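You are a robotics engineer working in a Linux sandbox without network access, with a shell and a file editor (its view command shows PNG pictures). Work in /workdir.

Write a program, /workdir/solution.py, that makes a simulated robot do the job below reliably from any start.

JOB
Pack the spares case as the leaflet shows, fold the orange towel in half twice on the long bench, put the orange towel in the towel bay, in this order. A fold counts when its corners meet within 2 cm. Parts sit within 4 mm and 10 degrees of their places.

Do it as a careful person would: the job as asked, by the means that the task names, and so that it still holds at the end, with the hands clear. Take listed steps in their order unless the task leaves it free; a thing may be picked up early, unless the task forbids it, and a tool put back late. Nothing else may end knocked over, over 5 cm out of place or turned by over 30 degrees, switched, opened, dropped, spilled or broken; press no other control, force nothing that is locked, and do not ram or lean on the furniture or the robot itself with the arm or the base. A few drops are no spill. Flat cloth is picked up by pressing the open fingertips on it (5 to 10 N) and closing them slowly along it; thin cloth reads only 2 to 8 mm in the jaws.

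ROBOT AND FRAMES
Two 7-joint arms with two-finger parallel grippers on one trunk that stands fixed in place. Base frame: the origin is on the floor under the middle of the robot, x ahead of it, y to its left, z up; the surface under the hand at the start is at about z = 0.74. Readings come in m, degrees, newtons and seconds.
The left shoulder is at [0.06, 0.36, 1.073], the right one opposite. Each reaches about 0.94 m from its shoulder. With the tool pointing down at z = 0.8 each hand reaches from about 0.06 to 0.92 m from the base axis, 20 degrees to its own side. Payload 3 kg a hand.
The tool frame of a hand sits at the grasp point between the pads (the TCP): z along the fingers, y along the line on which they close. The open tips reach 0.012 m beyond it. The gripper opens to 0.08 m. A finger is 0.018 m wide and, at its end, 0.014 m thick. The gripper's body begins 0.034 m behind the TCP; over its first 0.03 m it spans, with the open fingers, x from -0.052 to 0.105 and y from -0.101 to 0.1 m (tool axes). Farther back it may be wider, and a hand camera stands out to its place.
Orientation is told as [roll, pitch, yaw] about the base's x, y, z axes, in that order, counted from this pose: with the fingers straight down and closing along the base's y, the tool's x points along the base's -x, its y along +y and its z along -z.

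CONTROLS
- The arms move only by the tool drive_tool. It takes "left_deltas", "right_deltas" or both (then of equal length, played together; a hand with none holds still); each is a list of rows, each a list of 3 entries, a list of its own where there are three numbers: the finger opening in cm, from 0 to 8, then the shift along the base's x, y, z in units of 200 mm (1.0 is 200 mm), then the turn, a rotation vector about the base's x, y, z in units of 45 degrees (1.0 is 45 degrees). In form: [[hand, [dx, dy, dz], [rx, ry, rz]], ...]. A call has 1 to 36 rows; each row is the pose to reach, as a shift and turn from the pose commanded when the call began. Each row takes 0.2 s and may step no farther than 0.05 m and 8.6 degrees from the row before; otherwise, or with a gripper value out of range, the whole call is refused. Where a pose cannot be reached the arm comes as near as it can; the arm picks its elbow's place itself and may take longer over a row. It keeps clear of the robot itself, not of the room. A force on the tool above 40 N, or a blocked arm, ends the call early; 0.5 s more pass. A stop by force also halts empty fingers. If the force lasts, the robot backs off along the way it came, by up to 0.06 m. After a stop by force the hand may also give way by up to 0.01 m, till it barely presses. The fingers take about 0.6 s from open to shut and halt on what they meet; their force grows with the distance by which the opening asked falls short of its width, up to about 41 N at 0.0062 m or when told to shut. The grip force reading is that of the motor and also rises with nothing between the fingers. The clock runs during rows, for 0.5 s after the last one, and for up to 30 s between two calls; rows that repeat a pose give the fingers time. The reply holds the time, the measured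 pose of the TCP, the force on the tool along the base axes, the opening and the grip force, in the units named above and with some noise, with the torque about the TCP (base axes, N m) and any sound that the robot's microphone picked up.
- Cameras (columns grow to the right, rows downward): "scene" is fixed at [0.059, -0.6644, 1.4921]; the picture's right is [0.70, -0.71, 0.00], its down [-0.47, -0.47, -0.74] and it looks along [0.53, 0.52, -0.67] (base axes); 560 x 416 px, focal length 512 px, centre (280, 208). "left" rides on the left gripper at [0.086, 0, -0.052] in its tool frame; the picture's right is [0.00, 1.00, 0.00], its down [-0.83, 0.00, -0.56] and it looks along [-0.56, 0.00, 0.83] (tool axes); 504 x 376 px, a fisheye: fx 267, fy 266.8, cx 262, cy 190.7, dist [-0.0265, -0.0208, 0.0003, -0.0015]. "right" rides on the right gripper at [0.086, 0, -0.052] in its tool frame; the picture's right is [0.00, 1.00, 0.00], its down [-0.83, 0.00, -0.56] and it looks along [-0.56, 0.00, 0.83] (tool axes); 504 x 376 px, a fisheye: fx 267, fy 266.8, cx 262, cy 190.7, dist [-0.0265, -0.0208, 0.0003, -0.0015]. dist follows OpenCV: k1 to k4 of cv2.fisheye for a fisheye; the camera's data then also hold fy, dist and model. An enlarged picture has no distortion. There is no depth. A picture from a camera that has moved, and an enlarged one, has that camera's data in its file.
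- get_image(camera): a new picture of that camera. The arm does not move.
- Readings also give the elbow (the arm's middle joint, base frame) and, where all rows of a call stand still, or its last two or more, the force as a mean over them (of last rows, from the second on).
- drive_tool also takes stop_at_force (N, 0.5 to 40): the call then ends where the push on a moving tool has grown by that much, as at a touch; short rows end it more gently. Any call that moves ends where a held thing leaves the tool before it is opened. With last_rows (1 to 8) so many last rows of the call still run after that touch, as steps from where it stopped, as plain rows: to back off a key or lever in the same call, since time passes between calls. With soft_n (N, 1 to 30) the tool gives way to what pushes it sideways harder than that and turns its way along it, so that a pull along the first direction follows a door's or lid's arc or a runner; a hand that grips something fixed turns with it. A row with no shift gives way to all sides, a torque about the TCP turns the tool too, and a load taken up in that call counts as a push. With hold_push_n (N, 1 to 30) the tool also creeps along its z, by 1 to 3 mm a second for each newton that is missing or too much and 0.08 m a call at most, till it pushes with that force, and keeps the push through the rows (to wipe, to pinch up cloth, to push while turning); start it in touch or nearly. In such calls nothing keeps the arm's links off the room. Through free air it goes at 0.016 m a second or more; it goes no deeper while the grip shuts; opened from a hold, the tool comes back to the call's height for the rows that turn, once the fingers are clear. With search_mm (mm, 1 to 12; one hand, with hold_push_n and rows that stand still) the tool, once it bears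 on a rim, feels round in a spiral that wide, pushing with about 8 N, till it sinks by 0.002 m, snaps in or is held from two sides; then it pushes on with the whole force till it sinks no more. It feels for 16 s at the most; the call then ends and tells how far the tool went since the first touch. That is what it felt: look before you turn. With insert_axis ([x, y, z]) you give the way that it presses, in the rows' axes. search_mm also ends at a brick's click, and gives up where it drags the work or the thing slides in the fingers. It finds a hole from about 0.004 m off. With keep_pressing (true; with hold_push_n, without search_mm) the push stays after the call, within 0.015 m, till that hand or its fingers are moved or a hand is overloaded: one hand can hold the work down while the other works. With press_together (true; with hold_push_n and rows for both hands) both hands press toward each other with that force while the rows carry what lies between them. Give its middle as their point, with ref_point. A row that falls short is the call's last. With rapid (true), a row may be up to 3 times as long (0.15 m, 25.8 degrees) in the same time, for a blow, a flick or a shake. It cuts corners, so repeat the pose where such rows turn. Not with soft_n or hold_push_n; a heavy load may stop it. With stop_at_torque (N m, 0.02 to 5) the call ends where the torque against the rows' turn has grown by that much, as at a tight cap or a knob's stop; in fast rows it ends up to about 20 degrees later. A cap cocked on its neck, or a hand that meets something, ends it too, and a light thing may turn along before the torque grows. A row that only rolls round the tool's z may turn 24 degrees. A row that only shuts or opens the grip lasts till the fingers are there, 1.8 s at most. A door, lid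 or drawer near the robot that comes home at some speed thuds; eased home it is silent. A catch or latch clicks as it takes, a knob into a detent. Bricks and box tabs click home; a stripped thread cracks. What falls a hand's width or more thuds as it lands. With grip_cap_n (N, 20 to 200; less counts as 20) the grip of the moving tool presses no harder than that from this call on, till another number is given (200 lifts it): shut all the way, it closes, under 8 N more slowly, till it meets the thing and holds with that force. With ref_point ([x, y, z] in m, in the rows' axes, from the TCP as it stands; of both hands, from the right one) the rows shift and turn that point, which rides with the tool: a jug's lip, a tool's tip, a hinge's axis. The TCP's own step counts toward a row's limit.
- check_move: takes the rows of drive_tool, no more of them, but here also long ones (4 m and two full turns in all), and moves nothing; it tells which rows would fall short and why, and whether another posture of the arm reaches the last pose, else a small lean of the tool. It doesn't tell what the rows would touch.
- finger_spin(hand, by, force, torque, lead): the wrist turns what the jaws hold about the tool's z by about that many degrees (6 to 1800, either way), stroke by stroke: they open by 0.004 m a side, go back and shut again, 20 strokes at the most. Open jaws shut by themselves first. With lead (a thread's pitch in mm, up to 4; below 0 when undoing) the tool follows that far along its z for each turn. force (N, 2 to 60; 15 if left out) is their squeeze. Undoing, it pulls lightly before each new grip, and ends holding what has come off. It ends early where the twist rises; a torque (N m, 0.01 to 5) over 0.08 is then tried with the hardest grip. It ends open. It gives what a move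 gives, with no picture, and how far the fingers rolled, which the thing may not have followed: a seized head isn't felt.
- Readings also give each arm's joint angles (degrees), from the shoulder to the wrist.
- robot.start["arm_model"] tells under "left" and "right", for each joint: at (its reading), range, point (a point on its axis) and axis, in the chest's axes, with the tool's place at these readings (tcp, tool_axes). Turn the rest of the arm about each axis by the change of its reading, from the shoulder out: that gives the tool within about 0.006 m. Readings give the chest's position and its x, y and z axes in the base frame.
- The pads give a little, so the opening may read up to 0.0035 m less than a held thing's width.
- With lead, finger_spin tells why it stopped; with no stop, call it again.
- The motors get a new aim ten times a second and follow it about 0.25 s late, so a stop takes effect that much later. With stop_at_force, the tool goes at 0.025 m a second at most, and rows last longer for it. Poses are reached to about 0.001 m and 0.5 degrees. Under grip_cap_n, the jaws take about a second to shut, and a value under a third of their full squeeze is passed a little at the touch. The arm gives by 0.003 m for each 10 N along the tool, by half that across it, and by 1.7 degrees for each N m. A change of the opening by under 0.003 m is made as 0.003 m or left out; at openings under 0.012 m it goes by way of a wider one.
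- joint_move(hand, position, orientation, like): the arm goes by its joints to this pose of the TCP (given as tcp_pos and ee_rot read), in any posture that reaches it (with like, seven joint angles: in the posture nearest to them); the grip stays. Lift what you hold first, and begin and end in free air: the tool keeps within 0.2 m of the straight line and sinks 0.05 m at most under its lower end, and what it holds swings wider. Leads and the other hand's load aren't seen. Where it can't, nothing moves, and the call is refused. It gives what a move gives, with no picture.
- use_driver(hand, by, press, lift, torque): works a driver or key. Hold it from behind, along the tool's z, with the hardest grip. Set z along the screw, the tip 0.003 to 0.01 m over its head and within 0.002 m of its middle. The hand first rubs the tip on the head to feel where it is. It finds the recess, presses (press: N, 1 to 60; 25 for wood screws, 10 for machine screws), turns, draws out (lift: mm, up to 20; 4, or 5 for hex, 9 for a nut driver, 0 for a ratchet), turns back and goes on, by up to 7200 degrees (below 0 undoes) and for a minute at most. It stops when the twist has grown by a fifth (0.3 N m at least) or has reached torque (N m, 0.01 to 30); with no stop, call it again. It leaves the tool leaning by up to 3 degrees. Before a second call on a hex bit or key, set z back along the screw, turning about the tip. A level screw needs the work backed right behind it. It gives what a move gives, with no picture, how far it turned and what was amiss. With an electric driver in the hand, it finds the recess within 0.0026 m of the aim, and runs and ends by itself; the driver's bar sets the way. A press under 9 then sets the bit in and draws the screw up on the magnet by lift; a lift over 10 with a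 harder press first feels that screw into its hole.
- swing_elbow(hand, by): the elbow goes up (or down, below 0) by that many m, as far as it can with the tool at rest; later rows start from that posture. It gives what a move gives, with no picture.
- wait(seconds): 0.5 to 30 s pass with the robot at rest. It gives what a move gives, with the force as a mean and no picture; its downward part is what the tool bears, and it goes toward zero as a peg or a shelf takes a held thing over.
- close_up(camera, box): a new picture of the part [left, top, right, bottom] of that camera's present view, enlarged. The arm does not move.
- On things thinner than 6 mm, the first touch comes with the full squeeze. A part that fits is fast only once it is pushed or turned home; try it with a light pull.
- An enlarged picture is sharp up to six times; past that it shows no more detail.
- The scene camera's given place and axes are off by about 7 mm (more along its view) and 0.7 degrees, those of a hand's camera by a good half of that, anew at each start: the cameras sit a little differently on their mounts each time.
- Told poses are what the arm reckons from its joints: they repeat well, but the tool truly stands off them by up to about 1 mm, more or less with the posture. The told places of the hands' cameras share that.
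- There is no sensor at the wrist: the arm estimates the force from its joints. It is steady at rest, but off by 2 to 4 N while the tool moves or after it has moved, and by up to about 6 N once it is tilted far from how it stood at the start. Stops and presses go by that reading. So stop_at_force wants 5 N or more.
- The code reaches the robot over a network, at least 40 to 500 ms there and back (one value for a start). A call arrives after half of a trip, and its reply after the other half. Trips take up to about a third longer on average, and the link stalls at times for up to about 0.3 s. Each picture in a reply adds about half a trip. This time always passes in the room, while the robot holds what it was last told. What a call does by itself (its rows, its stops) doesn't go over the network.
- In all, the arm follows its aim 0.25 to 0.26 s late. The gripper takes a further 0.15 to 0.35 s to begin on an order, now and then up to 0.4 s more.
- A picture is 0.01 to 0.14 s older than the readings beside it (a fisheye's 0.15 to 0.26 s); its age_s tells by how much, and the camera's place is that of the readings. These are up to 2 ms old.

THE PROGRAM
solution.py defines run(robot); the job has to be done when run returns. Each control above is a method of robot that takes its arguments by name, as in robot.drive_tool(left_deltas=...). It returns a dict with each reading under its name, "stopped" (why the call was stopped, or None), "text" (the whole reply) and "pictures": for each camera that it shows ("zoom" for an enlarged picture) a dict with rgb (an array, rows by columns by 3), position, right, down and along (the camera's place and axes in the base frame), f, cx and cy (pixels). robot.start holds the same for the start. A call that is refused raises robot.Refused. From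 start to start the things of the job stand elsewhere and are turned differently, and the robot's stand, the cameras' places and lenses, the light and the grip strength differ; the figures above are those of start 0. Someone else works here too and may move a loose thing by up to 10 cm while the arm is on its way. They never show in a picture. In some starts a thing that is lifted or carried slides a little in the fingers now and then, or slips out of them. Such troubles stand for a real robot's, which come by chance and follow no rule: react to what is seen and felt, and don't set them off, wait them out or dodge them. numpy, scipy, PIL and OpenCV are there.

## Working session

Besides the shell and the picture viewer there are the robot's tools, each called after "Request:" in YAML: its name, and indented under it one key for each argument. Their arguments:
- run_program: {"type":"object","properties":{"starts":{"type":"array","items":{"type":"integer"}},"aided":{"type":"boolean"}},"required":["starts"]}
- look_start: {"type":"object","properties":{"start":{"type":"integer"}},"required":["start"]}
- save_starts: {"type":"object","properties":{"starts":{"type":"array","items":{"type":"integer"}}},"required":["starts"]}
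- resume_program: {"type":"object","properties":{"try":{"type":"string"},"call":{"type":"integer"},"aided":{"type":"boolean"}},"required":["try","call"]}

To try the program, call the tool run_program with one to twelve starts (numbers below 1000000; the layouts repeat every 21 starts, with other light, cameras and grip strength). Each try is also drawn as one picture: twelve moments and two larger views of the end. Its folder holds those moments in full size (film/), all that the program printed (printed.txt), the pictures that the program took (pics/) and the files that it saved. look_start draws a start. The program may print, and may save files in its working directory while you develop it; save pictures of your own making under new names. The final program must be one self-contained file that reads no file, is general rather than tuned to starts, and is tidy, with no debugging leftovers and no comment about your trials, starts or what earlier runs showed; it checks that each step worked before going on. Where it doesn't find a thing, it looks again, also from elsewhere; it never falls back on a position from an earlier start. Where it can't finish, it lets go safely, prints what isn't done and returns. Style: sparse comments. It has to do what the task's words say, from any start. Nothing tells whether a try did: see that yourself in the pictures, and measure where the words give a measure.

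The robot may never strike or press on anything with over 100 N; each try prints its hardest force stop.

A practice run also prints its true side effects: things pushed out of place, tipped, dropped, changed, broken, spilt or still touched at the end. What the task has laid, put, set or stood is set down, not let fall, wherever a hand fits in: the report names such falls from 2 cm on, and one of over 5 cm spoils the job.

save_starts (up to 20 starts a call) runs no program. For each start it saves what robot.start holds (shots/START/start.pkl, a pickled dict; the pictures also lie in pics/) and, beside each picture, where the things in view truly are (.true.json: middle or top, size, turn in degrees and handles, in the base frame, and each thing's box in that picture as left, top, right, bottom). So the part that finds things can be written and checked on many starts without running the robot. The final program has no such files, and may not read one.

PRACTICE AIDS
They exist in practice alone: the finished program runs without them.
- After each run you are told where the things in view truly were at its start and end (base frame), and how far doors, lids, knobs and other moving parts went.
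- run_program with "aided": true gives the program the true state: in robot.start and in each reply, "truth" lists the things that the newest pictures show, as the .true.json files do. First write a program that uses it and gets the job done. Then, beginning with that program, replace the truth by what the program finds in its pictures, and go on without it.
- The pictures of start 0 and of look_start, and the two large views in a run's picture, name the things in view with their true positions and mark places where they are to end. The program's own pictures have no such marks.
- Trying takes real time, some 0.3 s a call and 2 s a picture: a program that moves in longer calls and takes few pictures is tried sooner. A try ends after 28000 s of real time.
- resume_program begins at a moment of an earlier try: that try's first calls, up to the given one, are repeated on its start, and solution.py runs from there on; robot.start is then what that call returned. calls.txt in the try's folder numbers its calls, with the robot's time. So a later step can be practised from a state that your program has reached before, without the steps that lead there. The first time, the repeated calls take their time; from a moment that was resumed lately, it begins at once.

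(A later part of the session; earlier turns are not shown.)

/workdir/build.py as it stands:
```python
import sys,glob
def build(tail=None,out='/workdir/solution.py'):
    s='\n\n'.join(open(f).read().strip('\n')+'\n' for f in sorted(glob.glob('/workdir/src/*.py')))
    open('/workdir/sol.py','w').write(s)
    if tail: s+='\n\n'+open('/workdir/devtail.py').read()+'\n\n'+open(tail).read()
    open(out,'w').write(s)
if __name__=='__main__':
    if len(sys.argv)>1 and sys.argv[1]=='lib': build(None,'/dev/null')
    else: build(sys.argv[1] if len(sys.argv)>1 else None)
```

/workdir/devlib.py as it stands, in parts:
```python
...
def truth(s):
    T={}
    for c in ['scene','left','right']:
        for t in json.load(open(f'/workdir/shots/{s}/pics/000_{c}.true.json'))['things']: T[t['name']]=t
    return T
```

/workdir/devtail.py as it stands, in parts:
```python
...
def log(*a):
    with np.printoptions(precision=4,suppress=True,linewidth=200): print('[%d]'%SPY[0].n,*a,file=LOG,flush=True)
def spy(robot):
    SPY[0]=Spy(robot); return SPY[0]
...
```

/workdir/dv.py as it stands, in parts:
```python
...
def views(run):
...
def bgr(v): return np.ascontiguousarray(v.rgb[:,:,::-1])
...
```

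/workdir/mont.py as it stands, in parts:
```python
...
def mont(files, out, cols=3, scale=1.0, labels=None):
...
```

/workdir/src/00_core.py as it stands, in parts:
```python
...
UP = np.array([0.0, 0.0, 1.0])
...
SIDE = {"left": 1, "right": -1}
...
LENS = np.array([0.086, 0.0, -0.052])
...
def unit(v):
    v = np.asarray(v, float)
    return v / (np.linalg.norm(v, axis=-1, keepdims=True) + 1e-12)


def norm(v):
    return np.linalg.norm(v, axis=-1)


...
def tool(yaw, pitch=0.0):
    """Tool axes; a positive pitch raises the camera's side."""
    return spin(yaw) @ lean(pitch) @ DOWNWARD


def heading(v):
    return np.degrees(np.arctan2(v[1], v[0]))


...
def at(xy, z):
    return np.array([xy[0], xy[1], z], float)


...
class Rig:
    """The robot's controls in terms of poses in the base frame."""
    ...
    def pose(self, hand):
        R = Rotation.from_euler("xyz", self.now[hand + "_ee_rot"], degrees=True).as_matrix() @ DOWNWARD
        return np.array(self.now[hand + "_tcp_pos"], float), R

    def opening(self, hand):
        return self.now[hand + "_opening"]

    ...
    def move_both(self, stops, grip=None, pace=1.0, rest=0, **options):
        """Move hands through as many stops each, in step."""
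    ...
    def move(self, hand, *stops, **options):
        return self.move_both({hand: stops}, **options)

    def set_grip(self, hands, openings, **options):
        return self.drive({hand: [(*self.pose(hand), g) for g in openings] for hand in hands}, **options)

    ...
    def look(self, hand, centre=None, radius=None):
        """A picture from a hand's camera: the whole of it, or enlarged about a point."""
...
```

View /workdir/start0/pics/000_scene.png

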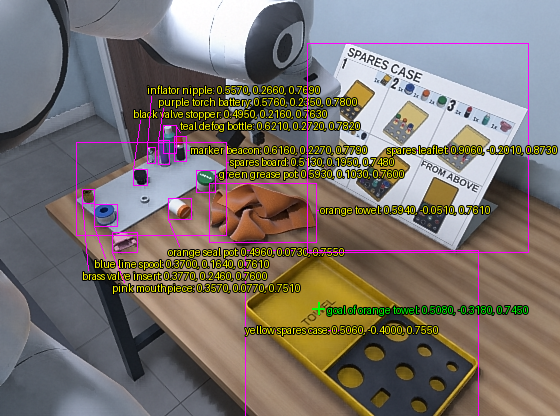

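```bash
cd /workdir && python3 -c "
from dv import *
V=views('/workdir/runs/010_start1')
mont([bgr(V[k]) for k in (0,1,8,11,9,10,12,13,16,17,18,19)],'tmp/m.png',4,.8)
" && cat mont.py && cat tmp/casefit.py && ls runs shots | head -80
```

```text
import sys, cv2, numpy as np
def mont(files, out, cols=3, scale=1.0, labels=None):
    ims=[cv2.imread(f) if isinstance(f,str) else f for f in files]
    h=max(i.shape[0] for i in ims); w=max(i.shape[1] for i in ims)
    rows=(len(ims)+cols-1)//cols
    M=np.zeros((rows*h,cols*w,3),np.uint8)
    for k,i in enumerate(ims):
        i=i.copy()
        if labels: cv2.putText(i,str(labels[k]),(3,15),0,0.5,(0,255,255),1)
        M[k//cols*h:k//cols*h+i.shape[0],k%cols*w:k%cols*w+i.shape[1]]=i
    if scale!=1: M=cv2.resize(M,None,fx=scale,fy=scale,interpolation=cv2.INTER_AREA if scale<1 else cv2.INTER_CUBIC)
    cv2.imwrite(out,M)
if __name__=='__main__':
    mont(sys.argv[4:],sys.argv[1],int(sys.argv[2]),float(sys.argv[3]),[f.split('/')[-1] for f in sys.argv[4:]])
import sys; sys.path.insert(0,'/workdir')
from dv import *; from sol import *
np.set_printoptions(precision=4,suppress=True,linewidth=200)
def yellow(v):
    c=v.colour(); return np.ascontiguousarray(c[...,:2].mean(-1)-c[...,2])
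# geometry: pockets (x,y,r)*10, mouth hy, foam z, floor z, inner hx, inner y0, divider y, rim z
G=np.array([[-.065,-.042,.021],[-.002,-.042,.017],[.058,-.042,.0225],[-.059,-.098,.016],[.004,-.098,.0153],[.061,-.098,.0128],[-.069,-.146,.0108],[-.026,-.146,.0125],[.024,-.146,.0127],[.067,-.146,.0096]]).ravel()
G=np.r_[G,.0095,.757,.745,.093,-.171,-.010,.770]
def hide(v):
    p,R=v.tool; m=np.zeros(v.shape,np.uint8)
    for lo,hi in hand_boxes(v.opening)[:5]:
        uv=v.project(box_corners(lo-.004,hi+.004)@R.T+p); cv2.fillConvexPoly(m,cv2.convexHull(np.int32(uv.clip(-9e3,9e3))),1)
    v.hidden=m>0
def geom(g):
    P=[];T=[];K=[]
    for i in range(10):
        x,y,r=g[3*i:3*i+3]; r0=G0[3*i+2]
        p,t=rounded_box(r0,G0[30],.003,.002) if i==3 else rounded_box(r0,r0,r0,.002)
        p=p*[r/r0,g[30]/G0[30] if i==3 else r/r0,1]+[x,y,0]
        for k,z in enumerate((g[31],g[32])): P.append(p+[0,0,z]); T.append(t); K+=[(i,k)]*len(p)
    p,t=rounded_box(.093,.0805,.008,.004); ok=(np.abs(t).max(1)>.999); p,t=p[ok],t[ok]
    p=p*[g[33]/.093,(g[35]-g[34])/.161,1]+[0,(g[35]+g[34])/2,0]
    for k,z in ((1,g[31]),(0,g[36])): P.append(p+[0,0,z]); T.append(-t); K+=[(10,k)]*len(p)
    return np.vstack(P),np.vstack(T),np.array(K)
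G0=G.copy()
S=(4,1,12,10,6,15); D={}
for s in S:
    V=views(f'/workdir/runs/010_start{s}'); c=V[8].truth['yellow spares case']; vs=[V[k] for k in (8,11,14,15)]
    for v in vs: hide(v)
    D[s]=dict(v=vs,x=np.r_[c['centre'][:2],np.radians(c['yaw']),np.zeros(6)],c=c)
def proj(x,v,pts):
    v.remount(x[3:9]); return v.project(pts@spin(np.degrees(x[2])).T+[x[0],x[1],0])
def vis(x,v,g):
    P,T,K=geom(g); v.remount(x[3:9]); eye=(v.eye-[x[0],x[1],0])@spin(np.degrees(x[2])); d=eye-P
    out=T[:,[1,0,2]]*[1,-1,0]; f=np.sum(unit(d*[1,1,0])*out,1)
    ok=np.where(K[:,0]==10,np.where(K[:,1]==0,f<-.1,f>.1),np.where(K[:,1]==0,f>0,f<0))
    for i in range(10):
        m=K[:,0]==i; dz=np.where(K[m,1]==0,g[32]-g[31],g[31]-g[32]); q=P[m]+d[m]*(dz/d[m,2])[:,None]-[g[3*i],g[3*i+1],0]
        ok[m]&=(norm(q[:,:2])<g[3*i+2]-.001) if i!=3 else (np.abs(q[:,:2])<[g[11]-.001,g[30]-.001]).all(1)
    q=P+d*((.77-P[:,2])/d[:,2])[:,None]; ok&=(K[:,0]==10)|((np.abs(q[:,0])<.091)&(q[:,1]<-.012)&(q[:,1]>-.169))
    return ok,P,T
def prior(x): return np.r_[x[3:6]/.003,x[6:9]/.005]
for it in range(3):
  for s in S:
    d=D[s]
    def outl(x,v):
        ok,P,T=vis(x,v,G); return P[ok],T[ok],.35
    d['x'],sup=snap(d['x'],d['v'],outl,proj,[.008,.006,.004,.003,.002,.0015] if it==0 else [.002,.0015],prior,yellow)
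    if it==2: print(s,d['x'][:2]-d['c']['centre'][:2],np.degrees(d['x'][2])-d['c']['yaw'],d['x'][3:6]*1000,np.degrees(d['x'][6:]),np.array(sup)[:,0])
  # joint
  allv=[]
  for k,s in enumerate(S):
    for v in D[s]['v']: v.k=k; allv.append(v)
  X=np.r_[G,np.concatenate([D[s]['x'] for s in S])]; n=len(G); cache={}
  def gm(g):
    key=g.tobytes()
    if key not in cache: cache[key]=geom(g)[0]
    return cache[key]
  def outl(X,v):
    ok,P,T=vis(X[n+9*v.k:][:9],v,X[:n]); return np.c_[np.nonzero(ok)[0],0*P[ok]],np.c_[np.zeros(ok.sum()),T[ok]],.35
  X,sup=snap(X,allv,outl,lambda X,v,p: proj(X[n+9*v.k:][:9],v,gm(X[:n])[p[:,0].astype(int)]+p[:,1:]),[.002],
     lambda X: np.r_[(X[:n]-G0)/.01,(X[32]-.745)/.0001,(X[34]+.171)/.00003,np.concatenate([prior(X[n+9*k:][:9]) for k in range(len(S))])],yellow)
  G=X[:n]
  for k,s in enumerate(S): D[s]['x']=X[n+9*k:][:9]
print(G[:30].reshape(10,3),G[30:])
pickle.dump({s:D[s]['x'] for s in S},open('tmp/cal.pkl','wb'))
runs:
003_start0
004_start0
005_start0
005_start1
005_start12
006_start0
007_start1
008_start0
009_start0
010_start1
010_start10
010_start12
010_start15
010_start4
010_start6

shots:
0
1
10
11
12
13
14
15
16
17
18
19
2
20
21
22
23
3
4
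42
5
6
7
8
9
```

View /workdir/tmp/m.png

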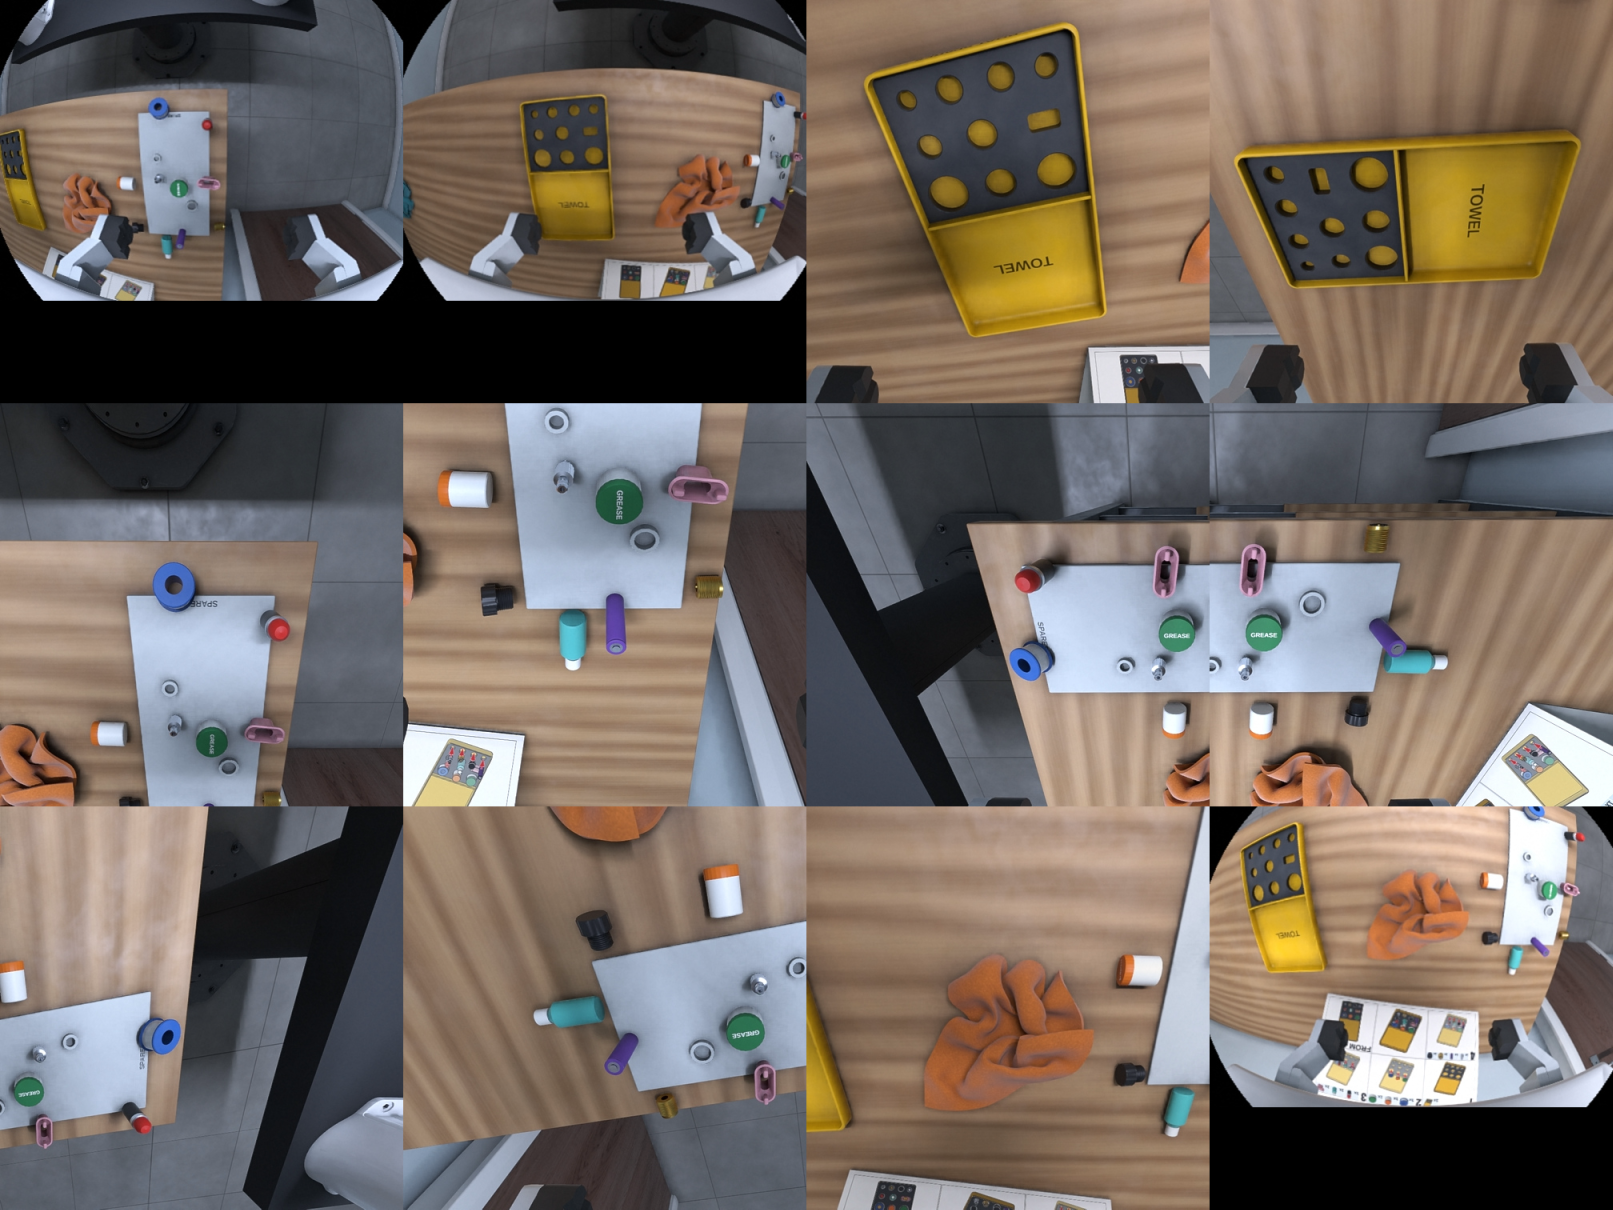

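```bash
cd /workdir && ls runs/009_start0 runs/008_start0 && cat runs/009_start0/printed.txt | cut -c1-400 | tail -30; python3 -c "
from devlib import *
for s in (7,9):
    T=truth(s)
    for k,t in T.items():
        if k in ('orange towel','yellow spares case','spares board','spares leaflet','long bench'): print(s,t)
"; cat devlib.py | head -80
```

```text
runs/008_start0:
calls.txt
film
film.png
log.txt
pics
printed.txt
solution.py

runs/009_start0:
calls.txt
film
film.png
log.txt
pics
printed.txt
solution.py
7 {'name': 'yellow spares case', 'centre': [0.571, -0.421, 0.755], 'size': [0.196, 0.352, 0.03], 'yaw': -117.0, 'tilt': 0, 'foot_top_z': [0.74, 0.77], 'box': [69, -33, 242, 228]}
7 {'name': 'orange towel', 'centre': [0.635, -0.009, 0.758], 'corners': [[0.586, 0.084, 0.752], [0.566, -0.08, 0.744], [0.774, -0.081, 0.743], [0.728, 0.027, 0.743]], 'top_z': 0.809, 'own_corners': [[0.614, -0.065, 0.743], [0.534, -0.005, 0.755], [0.586, 0.084, 0.752], [0.774, -0.081, 0.743]], 'lies_open': 0.41, 'box': [336, 89, 449, 222]}
7 {'name': 'long bench', 'top': [0.749, -0.59, 0.74], 'size': [1.88, 0.778], 'yaw': -90.0}
7 {'name': 'spares board', 'centre': [0.556, 0.223, 0.748], 'size': [0.16, 0.31, 0.016], 'yaw': -94.0, 'tilt': 0, 'foot_top_z': [0.74, 0.756], 'box': [412, 11, 541, 197]}
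9 {'name': 'yellow spares case', 'centre': [0.558, -0.391, 0.755], 'size': [0.196, 0.352, 0.03], 'yaw': 151.0, 'tilt': 0, 'foot_top_z': [0.74, 0.77], 'box': [35, 22, 265, 246]}
9 {'name': 'orange towel', 'centre': [0.592, 0.026, 0.762], 'corners': [[0.512, 0.073, 0.743], [0.56, -0.044, 0.754], [0.679, -0.072, 0.753], [0.578, 0.128, 0.765]], 'top_z': 0.816, 'own_corners': [[0.563, -0.016, 0.743], [0.512, 0.073, 0.743], [0.547, 0.085, 0.785], [0.673, -0.084, 0.743]], 'lies_open': 0.29, 'box': [329, 116, 455, 232]}
9 {'name': 'long bench', 'top': [0.699, -0.54, 0.74], 'size': [1.88, 0.778], 'yaw': -90.0}
9 {'name': 'spares board', 'centre': [0.498, 0.3, 0.748], 'size': [0.16, 0.31, 0.016], 'yaw': -90.0, 'tilt': 0, 'foot_top_z': [0.74, 0.756], 'box': [437, 20, 543, 200]}
import numpy as np, cv2, os, pickle, sys, json, time
from scipy.spatial.transform import Rotation as Rot
R0=np.diag([-1.,1,-1])
def rmat(e): return Rot.from_euler('xyz',e,degrees=True).as_matrix()@R0
def project(c,P):
    P=np.atleast_2d(P)-np.array(c['position']); x=P@c['right']; y=P@c['down']; z=P@c['along']
    if c.get('model')=='fisheye':
        r=np.hypot(x,y)+1e-12; t=np.arctan2(r,z); k=c['dist']; td=t*(1+k[0]*t**2+k[1]*t**4+k[2]*t**6+k[3]*t**8)
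        return np.c_[c['cx']+c['f']*td*x/r,c['cy']+c['fy']*td*y/r]
    return np.c_[c['cx']+c['f']*x/z,c['cy']+c['f']*y/z]
class D:
    def __init__(s,robot):
        s.r=robot; s.s=robot.start; s.T={}; s.upd(s.s); s.f=open('log.txt','w')
    def log(s,*a): print(*a,file=s.f,flush=True)
    def upd(s,r):
        if 'left_tcp_pos' in r: s.s=r
        for t in r.get('truth') or []: s.T[t['name']]=t
        return r
    def move(s,h,p,e,g=8,**kw):
        p0=np.array(s.s[h+'_tcp_pos']); Ra=rmat(s.s[h+'_ee_rot']); R=rmat(e) if np.shape(e)==(3,) else e
        d=np.array(p)-p0; rv=Rot.from_matrix(R@Ra.T).as_rotvec(degrees=True)
        n=int(max(np.linalg.norm(d)/0.045,np.linalg.norm(rv)/8,1))+1
        rows=[[g,list(d*k/n/0.2),list(rv*k/n/45)] for k in range(1,n+1)]
        r=s.upd(s.r.drive_tool(**{h+'_deltas':rows},**kw))
        s.log('move',h,np.round(p,4),'->',r[h+'_tcp_pos'],r[h+'_ee_rot'],r[h+'_wrist_force'],r[h+'_opening'],r[h+'_grip_force'],r['stopped'],r['time_s'])
        return r
    def zoom(s,cam,P,half):
        c=s.upd(s.r.get_image(camera=cam))['pictures'][cam] if not isinstance(P,tuple) else None
        u,v=project(c,P)[0]; H,W=c['rgb'].shape[:2]; u=np.clip(u,half,W-half); v=np.clip(v,half,H-half)
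        return s.upd(s.r.close_up(camera=cam,box=[int(u-half),int(v-half),int(u+half),int(v+half)]))['pictures']['zoom']
def truth(s):
    T={}
    for c in ['scene','left','right']:
        for t in json.load(open(f'/workdir/shots/{s}/pics/000_{c}.true.json'))['things']: T[t['name']]=t
    return T
```

```bash
cd /workdir && python3 -c "
from devlib import *
import numpy as np, cv2
from mont import mont
ims=[]
for s in range(21):
    T=truth(s); im=np.full((330,300,3),40,np.uint8)
    def px(p): return (int(130-p[1]*250+0),int(300-p[0]*270+20))
    def px(p): return (int(120-p[1]*230),int(310-p[0]*230))
    for k,t in T.items():
        c=np.array(t.get('centre',t.get('top',[0,0,0]))); sz=t.get('size',[.02,.02,.02]); y=np.radians(t.get('yaw',0)); R=np.array([[np.cos(y),-np.sin(y)],[np.sin(y),np.cos(y)]])
        P=[c[:2]+R@(np.array(a)*np.array(sz[:2])/2) for a in ((1,1),(1,-1),(-1,-1),(-1,1))]
        col={'orange towel':(0,128,255),'yellow spares case':(0,255,255),'spares board':(200,200,200),'spares leaflet':(255,255,255),'long bench':(80,120,160)}.get(k,(255,120,120))
        cv2.polylines(im,[np.int32([px(p) for p in P])],True,col,1)
    cv2.circle(im,px((0,0)),4,(0,255,0),-1); cv2.circle(im,px((.06,.36)),184,(0,90,0),1); cv2.circle(im,px((.06,-.36)),184,(0,0,110),1)
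    cv2.putText(im,str(s),(3,15),0,.5,(0,255,255),1)
    ims.append(im)
mont(ims,'tmp/m.png',7,.9)
"
```

```text
(no output)
```

View /workdir/tmp/m.png

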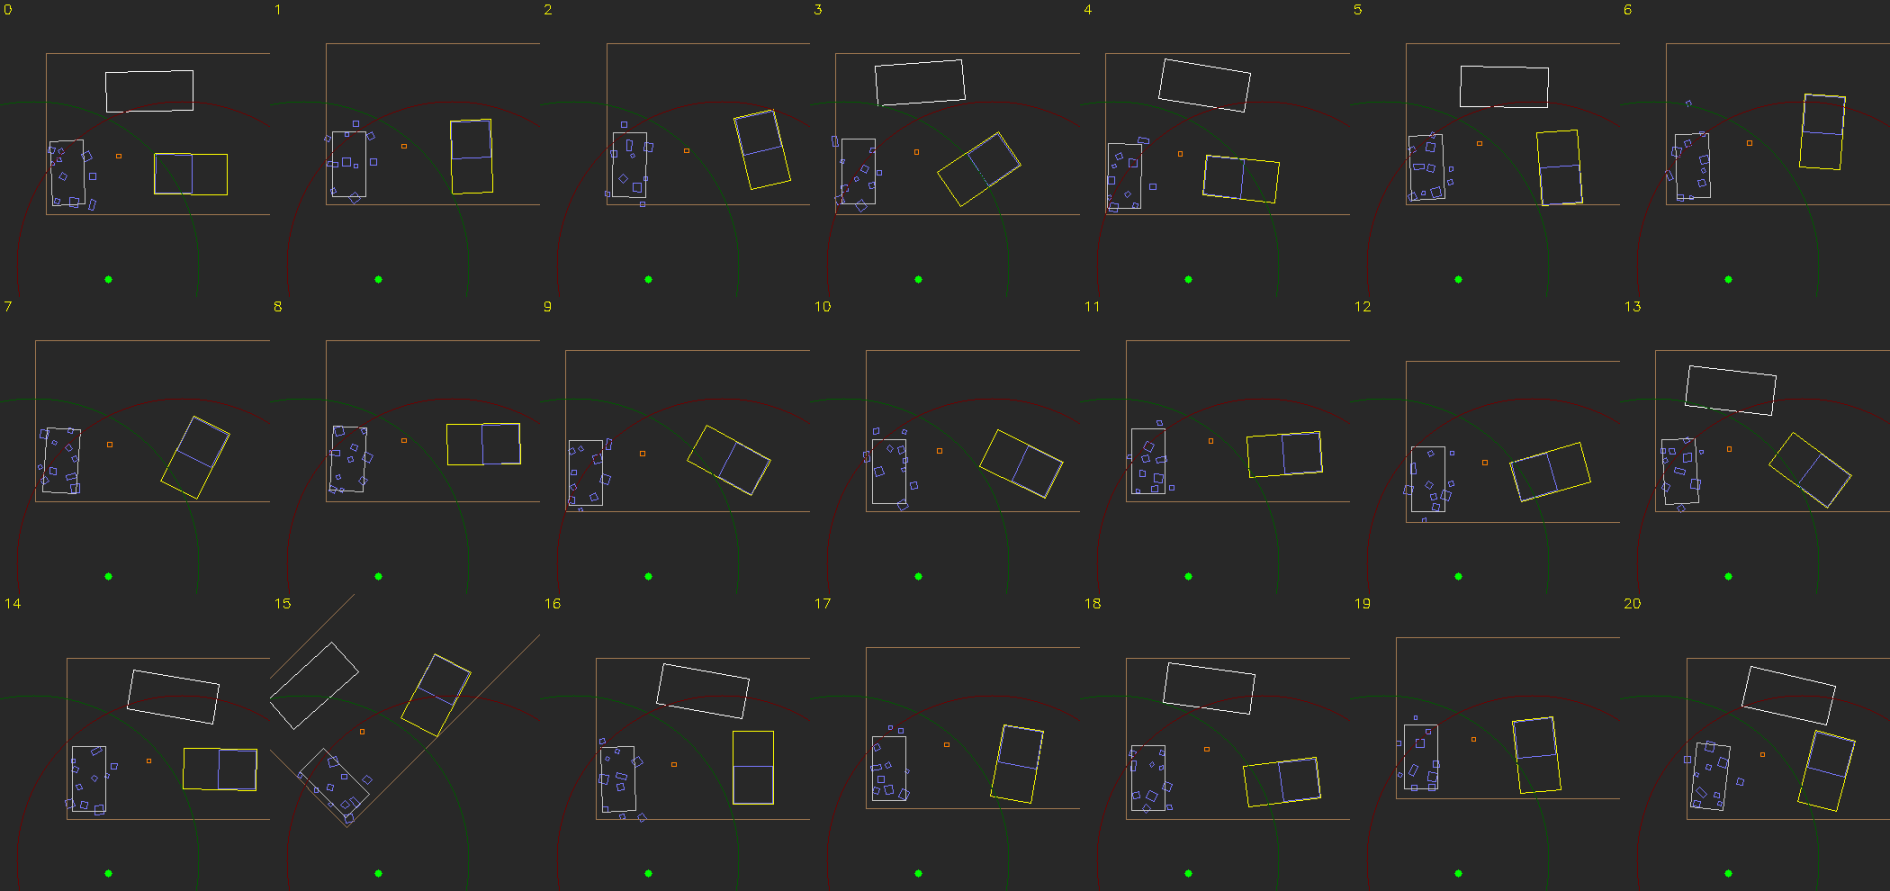

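```bash
cd /workdir && cat runs/009_start0/solution.py | tail -50; cut -c1-260 runs/009_start0/log.txt | tail -20
```

```text
import sys; sys.path.insert(0,'/workdir')
from devlib import *
def run(robot):
    d=D(robot); out=[]
    t0=time.time()
    def tw(tag,cam='scene'):
        d.upd(robot.get_image(camera=cam)); t=d.T['orange towel']; d.log(tag,t['own_corners'],t['lies_open'],t['top_z'],round(time.time()-t0,1))
    d.move('left',[0.45,0.35,1.05],[0,0,0])
    d.move('right',[0.6,-0.05,1.0],[0,25,0])
    d.zoom('right',np.array([0.594,-0.051,0.76]),95)
    c=np.array([0.66,-0.143])
    d.move('right',[*c,0.8],[0,0,30],4)
    d.move('right',[*c,0.765],[0,0,30],4)
    d.move('right',[*c,0.745],[0,0,30],4,stop_at_force=5)
    r=d.upd(robot.drive_tool(right_deltas=[[g,[0,0,0],[0,0,0]] for g in (4,4,3.5,3,2.5,2,1.5,1,.5,0,0,0)],hold_push_n=7))
    d.log(r['text'])
    d.zoom('right',np.array(r['right_tcp_pos']),110)
    d.move('right',[*c,0.85],[0,0,30],0)
    d.move('right',[0.58,-0.05,1.0],[0,0,0],0)
    d.move('right',[0.58,-0.05,1.22],[0,0,0],0)
    tw('hang')
    R=rmat([0,0,-90])@Rot.from_euler('y',-40,degrees=True).as_matrix()
    d.move('left',np.array([0.58,0.40,1.1])-R@[0.086,0,-0.052],R)
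    d.zoom('left',np.array([0.58,-0.05,1.0]),130)
    tw('hang','left')
    d.move('left',[0.45,0.35,1.05],[0,0,0])
    d.move('right',[0.74,-0.05,1.16],[0,0,0],0)
    d.move('right',[0.70,-0.05,1.05],[0,0,0],0)
    d.move('right',[0.35,-0.05,0.78],[0,0,0],0)
    tw('laid')
    d.move('right',[0.35,-0.05,0.78],[0,0,0],4)
    d.move('right',[0.35,-0.05,0.9],[0,0,0],8)
    d.move('right',[0.55,-0.05,1.1],[0,25,0])
    d.zoom('right',np.array([0.55,-0.051,0.76]),140)
    tw('laid','right')
right_joint angles: [12.9, 43.7, 7.1, 104.4, -9.5, 32.4, -3.9]
right_elbow: [0.3281, -0.2881, 1.245]
right joints allow a turn about the tool's z of: [160.0, -230.0]
chest position: [-0.0005, 0.0, 1.0731]
chest axes: [[1.0, 0.0, 0.0002], [0.0, 1.0, -0.0001], [-0.0002, 0.0001, 1.0]]
move right [ 0.66  -0.143  0.85 ] -> [0.6586, -0.1442, 0.8453] [0.2, 0.1, 30.0] [1.8, -2.2, -0.6] 0.0043 7.9 None 19.6
move right [ 0.58 -0.05  1.  ] -> [0.5802, -0.0504, 1.0003] [-0.3, 0.1, 0.0] [-0.4, -1.8, -1.5] 0.0043 7.1 None 21.5
move right [ 0.58 -0.05  1.22] -> [0.5806, -0.0495, 1.2197] [0.1, 0.1, 0.0] [0.9, -2.6, -0.3] 0.0043 6.6 None 23.1
hang [[0.576, 0.054, 1.013], [0.551, -0.063, 0.843], [0.598, 0.056, 0.969], [0.573, -0.06, 1.189]] 0.16 1.218 34.7
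move left [0.58   0.3007 1.1154] -> [0.5803, 0.3003, 1.1161] [0.0, -40.1, -90.1] [0.7, -0.3, 1.4] 0.0799 0.1 None 26.6
hang [[0.566, 0.052, 1.011], [0.556, -0.077, 0.844], [0.607, 0.045, 0.964], [0.573, -0.06, 1.19]] 0.16 1.218 42.4
move left [0.45 0.35 1.05] -> [0.4497, 0.3505, 1.0496] [0.2, 0.1, 0.4] [0.2, -1.3, 0.6] 0.0799 0.0 None 30.2
move right [ 0.74 -0.05  1.16] -> [0.7389, -0.0503, 1.1595] [0.1, -0.3, -0.1] [1.8, -3.4, -0.5] 0.0043 7.4 None 32.2
move right [ 0.7  -0.05  1.05] -> [0.7003, -0.0497, 1.051] [0.0, -0.1, 0.1] [0.4, -2.1, 0.9] 0.0043 7.2 None 33.8
move right [ 0.35 -0.05  0.78] -> [0.3505, -0.0503, 0.78] [-0.1, 0.0, 0.1] [0.4, -1.5, 0.0] 0.0043 7.4 None 36.4
laid [[0.458, 0.028, 0.743], [0.645, -0.096, 0.745], [0.573, 0.071, 0.749], [0.353, -0.063, 0.758]] 0.56 0.778 58.0
move right [ 0.35 -0.05  0.78] -> [0.3499, -0.0497, 0.7795] [-0.1, 0.1, 0.1] [0.1, -0.7, -0.5] 0.0403 0.1 None 37.5
move right [ 0.35 -0.05  0.9 ] -> [0.3503, -0.0504, 0.8999] [0.4, 0.1, -0.4] [-1.1, -2.3, -2.0] 0.0799 0.0 None 38.9
move right [ 0.55 -0.05  1.1 ] -> [0.5493, -0.0499, 1.1001] [-0.2, 25.2, 0.1] [1.1, -2.1, -1.3] 0.0799 0.0 None 41.1
laid [[0.458, 0.028, 0.743], [0.645, -0.096, 0.745], [0.573, 0.071, 0.749], [0.311, -0.011, 0.743]] 0.6 0.767 64.7
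```

```bash
cd /workdir && cat > exp_cloth.py <<'EOF'
def park(rig,*hands):
    rig.move_both({h:[(at(rig.pose(h)[0],max(rig.pose(h)[0][2],.9)),rig.pose(h)[1]),(np.array([.42,.36*SIDE[h],1.05]),tool(-45*SIDE[h]))] for h in hands},grip=.08)
def corners(robot,tag=''):
    robot.get_image(camera='scene'); t=robot.T['orange towel']; C=np.array(t['own_corners'])
    log(tag,C.tolist(),norm(C-np.roll(C,-1,0)),{k:v for k,v in t.items() if k not in ('own_corners','corners','box','name','centre')}); return C
def top(rig,P,hand='right',n=2,h=.42):
    for d in (-.04,.04)[:n]:
        R=tool(0,24); rig.move(hand,(at(P,.74+h)+[-.05,d,0]-R@LENS,R),rest=2,grip=.08); rig.look(hand,at(P,.745),.22)
def pinch(rig,hand,spot,yaw,width=.03,press=7,R=None):
    R=tool(yaw) if R is None else R
    rig.move(hand,(at(spot,.88),R),(at(spot,.80),R),grip=width)
    rig.move(hand,(at(spot,.746),R),stop_at_force=5,pace=.3)
    z=rig.pose(hand)[0][2]; rig.look(hand,rig.pose(hand)[0],.06)
    rig.set_grip([hand],[width]+list(np.arange(width,0,-.005))+[0,0,0],hold_push_n=press)
    log('pinch',hand,spot,yaw,z,rig.pose(hand)[0],rig.opening(hand)); rig.look(hand,rig.pose(hand)[0],.06)
    p,R=rig.pose(hand); rig.move(hand,(p+.02*UP,R),rest=2); log('lifted',rig.opening(hand),rig.now[hand+'_grip_force']); rig.look(hand,rig.pose(hand)[0],.06)
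def near_yaw(hand,yaw,period=180): return (yaw+45*SIDE[hand]+period/2)%period-period/2-45*SIDE[hand]
def lane(robot):
    T=robot.T; b=T['long bench']; return b['top'][0]-.389, T['spares board']['centre'][1]-.08-.2
EOF
cat > exp_t1.py <<'EOF'
exec(open('/workdir/exp_cloth.py').read())
def run(robot):
    robot=spy(robot); rig=Rig(robot); x0,y0=lane(robot)
    park(rig,'left','right'); C=corners(robot,'start'); P=np.array(robot.T['orange towel']['centre']); top(rig,P)
    k=np.argmax(norm(C-P)[:]-3*C[:,2]); d=unit((P-C[k])*[1,1,0])
    pinch(rig,'right',C[k]+.03*d,near_yaw('right',heading(d)+90))
    R=tool(90); p,R0=rig.pose('right')
    rig.move('right',(at(p,.9),R0),(at([x0+.25,y0],1.2),R),rest=4); corners(robot,'hang')
    rig.move('right',(at([x0+.42,y0],1.17),R),(at([x0+.38,y0],1.08),R),(at([x0+.05,y0],.765),R),rest=2)
    rig.set_grip(['right'],[.03]*2); park(rig,'right')
    C=corners(robot,'laid'); P=np.array(robot.T['orange towel']['centre']); top(rig,P); park(rig,'right')
    for attempt in range(2):
        k=np.argmax([norm(C[i]-C[(i+1)%4])-2*max(C[i,2],C[(i+1)%4,2]) for i in range(4)]); A,B=C[k],C[(k+1)%4]
        if A[1]<B[1]: A,B=B,A
        e=unit((B-A)*[1,1,0]); n=np.cross(UP,e); n*=np.sign(n@(P-A))
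        a,b=A+.02*e+.02*n,B-.02*e+.02*n
        pinch(rig,'left',a,heading(e)); pinch(rig,'right',b,heading(-e))
        w=norm(a-b)/2; log('half',w)
        rig.move_both({h:[(rig.pose(h)[0]+.15*UP,rig.pose(h)[1])] for h in SIDE})
        def both(*pts,**k): rig.move_both({h:[(np.array([x,y0+SIDE[h]*w,z]),tool(-90*SIDE[h])) for x,z in pts] for h in SIDE},**k)
        both((x0+.25,1.1),rest=4); corners(robot,'hang2')
        for h in SIDE: rig.look(h)
        log(rig.now['left_wrist_force'],rig.now['right_wrist_force'],rig.opening('left'),rig.opening('right'))
        both((x0+.42,1.07),(x0+.38,.98),(x0+.08,.765),rest=2); corners(robot,'down')
        rig.set_grip(SIDE,[.03]*2); park(rig,'left','right')
        C=corners(robot,'laid2'); P=np.array(robot.T['orange towel']['centre']); top(rig,P); park(rig,'right')
        if norm(C-np.roll(C,-1,0)).min()>.24: break
EOF
python3 build.py exp_t1.py
```

```text
(no output)
```

Request:
run_program:
  starts: [7,9]
  aided: true

```text
start 7: the program ran to its end; ended at 122 s after 82 calls; force stops 0; side effects: none; picture: runs/011_start7/film.png
truly, at the start (base frame, m): yellow spares case middle [0.571, -0.421, 0.755], turned -117.0 degrees; green grease pot middle [0.684, 0.308, 0.761], turned -99.0 degrees; orange seal pot middle [0.506, 0.265, 0.768], turned -94.0 degrees; blue line spool middle [0.422, 0.157, 0.761], turned 94.0 degrees; teal defog bottle middle [0.619, 0.189, 0.782], turned -141.0 degrees; marker beacon middle [0.703, 0.179, 0.779], turned -102.0 degrees; black valve stopper middle [0.46, 0.306, 0.763], turned -53.0 degrees; brass valve insert middle [0.567, 0.159, 0.76], turned -150.0 degrees; pink mouthpiece middle [0.479, 0.177, 0.767], turned -74.0 degrees; purple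 torch battery middle [0.644, 0.259, 0.78], turned 147.0 degrees; inflator nipple middle [0.528, 0.328, 0.761], turned -59.0 degrees; orange towel middle [0.635, -0.009, 0.758], its own corners [[0.614, -0.065, 0.743], [0.534, -0.005, 0.755], [0.586, 0.084, 0.752], [0.774, -0.081, 0.743]], 41% lying open; long bench top [0.749, -0.59, 0.74], turned -90.0 degrees; towel bay top [0.645, -0.457, 0.745], turned -117.0 degrees; spares board middle [0.556, 0.223, 0.748], turned -94.0 degrees
truly, at the end (base frame, m): yellow spares case middle [0.571, -0.421, 0.755], turned -117.0 degrees; green grease pot middle [0.684, 0.308, 0.761], turned -99.0 degrees; orange seal pot middle [0.506, 0.265, 0.768], turned -94.0 degrees; blue line spool middle [0.422, 0.157, 0.761], turned 94.0 degrees; teal defog bottle middle [0.619, 0.189, 0.782], turned -141.0 degrees; marker beacon middle [0.703, 0.179, 0.779], turned -102.0 degrees; black valve stopper middle [0.46, 0.306, 0.763], turned -53.0 degrees; brass valve insert middle [0.567, 0.159, 0.76], turned -150.0 degrees; pink mouthpiece middle [0.479, 0.177, 0.767], turned -74.0 degrees; purple torch battery middle [0.644, 0.259, 0.78], turned 147.0 degrees; orange towel middle [0.733, 0.042, 0.762], its own corners [[0.761, 0.078, 0.743], [0.81, 0.091, 0.743], [0.826, -0.006, 0.745], [0.733, -0.037, 0.743]], 28% lying open; long bench top [0.749, -0.59, 0.74], turned -90.0 degrees; towel bay top [0.645, -0.457, 0.745], turned -117.0 degrees; spares board middle [0.556, 0.223, 0.748], turned -94.0 degrees

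start 9: the program ran to its end; ended at 142 s after 82 calls; force stops 0; side effects: none; picture: runs/011_start9/film.png
truly, at the start (base frame, m): yellow spares case middle [0.558, -0.391, 0.755], turned 151.0 degrees; green grease pot middle [0.566, 0.243, 0.764], turned -78.0 degrees; orange seal pot middle [0.381, 0.262, 0.768], turned 109.0 degrees; blue line spool middle [0.468, 0.208, 0.758], turned 162.0 degrees; teal defog bottle middle [0.602, 0.368, 0.782], turned -58.0 degrees; marker beacon middle [0.501, 0.358, 0.779], turned -4.0 degrees; black valve stopper middle [0.367, 0.369, 0.763], turned -6.0 degrees; brass valve insert middle [0.429, 0.359, 0.76], turned 31.0 degrees; pink mouthpiece middle [0.636, 0.189, 0.751], turned -3.0 degrees; purple torch battery middle [0.614, 0.323, 0.78], turned -50.0 degrees; inflator nipple middle [0.319, 0.325, 0.748], turned 18.0 degrees; orange towel middle [0.592, 0.026, 0.762], its own corners [[0.563, -0.016, 0.743], [0.512, 0.073, 0.743], [0.547, 0.085, 0.785], [0.673, -0.084, 0.743]], 29% lying open; long bench top [0.699, -0.54, 0.74], turned -90.0 degrees; towel bay top [0.519, -0.463, 0.745], turned 151.0 degrees; spares board middle [0.498, 0.3, 0.748], turned -90.0 degrees
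truly, at the end (base frame, m): yellow spares case middle [0.558, -0.391, 0.755], turned 151.0 degrees; green grease pot middle [0.566, 0.243, 0.764], turned -78.0 degrees; orange seal pot middle [0.381, 0.262, 0.768], turned 109.0 degrees; blue line spool middle [0.468, 0.208, 0.758], turned 162.0 degrees; teal defog bottle middle [0.602, 0.368, 0.782], turned -58.0 degrees; marker beacon middle [0.501, 0.358, 0.779], turned -4.0 degrees; black valve stopper middle [0.367, 0.369, 0.763], turned -6.0 degrees; brass valve insert middle [0.429, 0.359, 0.76], turned 31.0 degrees; pink mouthpiece middle [0.636, 0.189, 0.751], turned -3.0 degrees; purple torch battery middle [0.614, 0.323, 0.78], turned -50.0 degrees; inflator nipple middle [0.319, 0.325, 0.748], turned 18.0 degrees; orange towel middle [0.469, 0.099, 0.753], its own corners [[0.408, 0.235, 0.755], [0.554, 0.118, 0.757], [0.591, 0.071, 0.743], [0.369, 0.142, 0.751]], 38% lying open; long bench top [0.699, -0.54, 0.74], turned -90.0 degrees; towel bay top [0.519, -0.463, 0.745], turned 151.0 degrees; spares board middle [0.498, 0.3, 0.748], turned -90.0 degrees
```

```bash
cd /workdir && cut -c1-250 runs/011_start7/log.txt; cut -c1-250 runs/011_start9/log.txt; python3 -c "
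from dv import *
V=views('/workdir/runs/011_start7')
mont([bgr(v) for v in V[:18]],'tmp/m.png',6,.6,[v.n for v in V])
"
```

```text
[2] start [[0.614, -0.065, 0.743], [0.534, -0.005, 0.755], [0.586, 0.084, 0.752], [0.774, -0.081, 0.743]] [0.1007 0.1031 0.2503 0.1608] {'top_z': 0.809, 'lies_open': 0.41}
[10] pinch right [ 0.7474 -0.0672  0.743 ] 62.61649336123344 0.7571 [ 0.7482 -0.0665  0.756 ] 0.0034
[12] lifted 0.0 20.9
[15] hang [[0.614, -0.065, 0.743], [0.534, -0.004, 0.755], [0.588, 0.084, 0.75], [0.777, -0.078, 0.743]] [0.1013 0.1034 0.249  0.1635] {'top_z': 0.809, 'lies_open': 0.42}
[19] laid [[0.614, -0.065, 0.743], [0.534, -0.004, 0.755], [0.588, 0.084, 0.75], [0.777, -0.078, 0.743]] [0.1013 0.1034 0.249  0.1635] {'top_z': 0.809, 'lies_open': 0.42}
[28] pinch left [0.5902 0.0558 0.75  ] -40.601294645004465 0.7574 [0.5918 0.056  0.7568] 0.0085
[30] lifted 0.0061 9.1
[35] pinch right [ 0.7488 -0.0802  0.743 ] 139.39870535499554 0.7565 [ 0.7497 -0.08    0.7556] 0.0
[37] lifted 0.0 21.2
[38] half 0.10452246645137414
[41] hang2 [[0.582, 0.081, 0.808], [0.663, 0.077, 1.01], [0.62, 0.071, 1.076], [0.65, 0.038, 0.843]] [0.2177 0.079  0.2372 0.0877] {'top_z': 1.121, 'lies_open': 0.15}
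[43] [-0.5, 0.5, -0.7] [-2.7, 1.8, -1.4] 0.0048 0.0
[45] down [[0.756, 0.081, 0.778], [0.792, 0.109, 0.977], [0.779, 0.071, 1.045], [0.799, 0.055, 0.814]] [0.2042 0.079  0.2324 0.0618] {'top_z': 1.092, 'lies_open': 0.13}
[48] laid2 [[0.753, 0.08, 0.743], [0.815, 0.133, 0.743], [0.843, 0.064, 0.758], [0.839, 0.057, 0.743]] [0.0816 0.076  0.017  0.089 ] {'top_z': 0.809, 'lies_open': 0.25}
[57] pinch left [0.7672 0.0555 0.743 ] -14.972875766786927 0.7741 [0.7674 0.0557 0.7707] 0.0078
[59] lifted 0.0068 8.3
[64] pinch right [0.8145 0.0428 0.743 ] 165.02712423321307 0.9312 [ 0.6953 -0.079   0.9115] 0.0
[66] lifted 0.0 20.7
[67] half 0.024511234537136738
[70] hang2 [[0.733, 0.088, 0.773], [0.759, 0.104, 0.884], [0.78, -0.003, 0.789], [0.732, -0.037, 0.743]] [0.1151 0.1446 0.0747 0.1286] {'top_z': 0.967, 'lies_open': 0.17}
[72] [0.9, 1.6, -1.3] [-2.2, -1.2, -0.5] 0.0068 0.0
[74] down [[0.745, 0.082, 0.778], [0.759, 0.104, 0.893], [0.781, -0.016, 0.795], [0.732, -0.037, 0.743]] [0.1179 0.1565 0.0745 0.1247] {'top_z': 0.971, 'lies_open': 0.17}
[77] laid2 [[0.761, 0.078, 0.743], [0.81, 0.091, 0.743], [0.826, -0.006, 0.745], [0.733, -0.037, 0.743]] [0.0507 0.0983 0.0981 0.1184] {'top_z': 0.81, 'lies_open': 0.28}
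[2] start [[0.563, -0.016, 0.743], [0.512, 0.073, 0.743], [0.547, 0.085, 0.785], [0.673, -0.084, 0.743]] [0.1026 0.056  0.2149 0.1293] {'top_z': 0.816, 'lies_open': 0.29}
[10] pinch right [ 0.6552 -0.0598  0.743 ] 36.366580172636304 0.7644 [ 0.6557 -0.0587  0.763 ] 0.0027
[12] lifted 0.0027 32.8
[15] hang [[0.49, -0.075, 0.976], [0.59, 0.041, 0.816], [0.471, 0.051, 0.934], [0.575, 0.029, 1.167]] [0.2215 0.1679 0.2561 0.2335] {'top_z': 1.189, 'lies_open': 0.16}
[19] laid [[0.562, -0.028, 0.758], [0.748, 0.016, 0.743], [0.565, 0.067, 0.743], [0.6, 0.027, 0.78]] [0.1917 0.19   0.0648 0.0704] {'top_z': 0.812, 'lies_open': 0.24}
[28] pinch left [0.5789 0.0424 0.743 ] -15.57254359681026 0.756 [0.5797 0.0432 0.7552] 0.0032
[30] lifted 0.003 33.3
[35] pinch right [0.7234 0.0021 0.743 ] 164.42745640318975 0.8702 [ 0.7173 -0.0057  0.8659] 0.03
[37] lifted 0.0 25.1
[38] half 0.07498684119403065
[41] hang2 [[0.554, 0.067, 0.743], [0.502, 0.024, 0.884], [0.546, 0.106, 1.067], [0.598, 0.081, 0.835]] [0.1563 0.2053 0.2391 0.1029] {'top_z': 1.096, 'lies_open': 0.13}
[43] [0.0, -0.7, -0.2] [-0.7, -0.8, 0.3] 0.003 0.0
[45] down [[0.733, 0.088, 0.743], [0.547, 0.013, 0.746], [0.399, 0.111, 0.743], [0.638, 0.129, 0.759]] [0.2006 0.1775 0.2402 0.1047] {'top_z': 0.768, 'lies_open': 0.45}
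[48] laid2 [[0.733, 0.088, 0.743], [0.547, 0.013, 0.746], [0.384, 0.108, 0.743], [0.638, 0.129, 0.759]] [0.2006 0.1887 0.2554 0.1047] {'top_z': 0.768, 'lies_open': 0.45}
[57] pinch left [0.6197 0.1074 0.759 ] -175.27369670705957 0.7624 [0.6208 0.107  0.7621] 0.0076
[59] lifted 0.007 12.6
[64] pinch right [0.4056 0.0897 0.743 ] 4.726303292940443 0.9008 [0.4072 0.0306 0.8707] 0.0
[66] lifted 0.0 25.6
[67] half 0.10773076331399523
[70] hang2 [[0.552, 0.207, 1.003], [0.614, 0.102, 0.931], [0.501, 0.085, 0.882], [0.551, 0.144, 1.081]] [0.1416 0.1243 0.2135 0.1003] {'top_z': 1.099, 'lies_open': 0.16}
[72] [-1.2, -0.4, -0.2] [-0.8, -1.6, -0.6] 0.0062 0.0
[74] down [[0.407, 0.234, 0.754], [0.55, 0.12, 0.758], [0.591, 0.071, 0.743], [0.379, 0.142, 0.748]] [0.1829 0.0656 0.2236 0.0964] {'top_z': 0.794, 'lies_open': 0.36}
[77] laid2 [[0.408, 0.235, 0.755], [0.554, 0.118, 0.757], [0.591, 0.071, 0.743], [0.369, 0.142, 0.751]] [0.1871 0.0614 0.2332 0.1009] {'top_z': 0.788, 'lies_open': 0.38}
```

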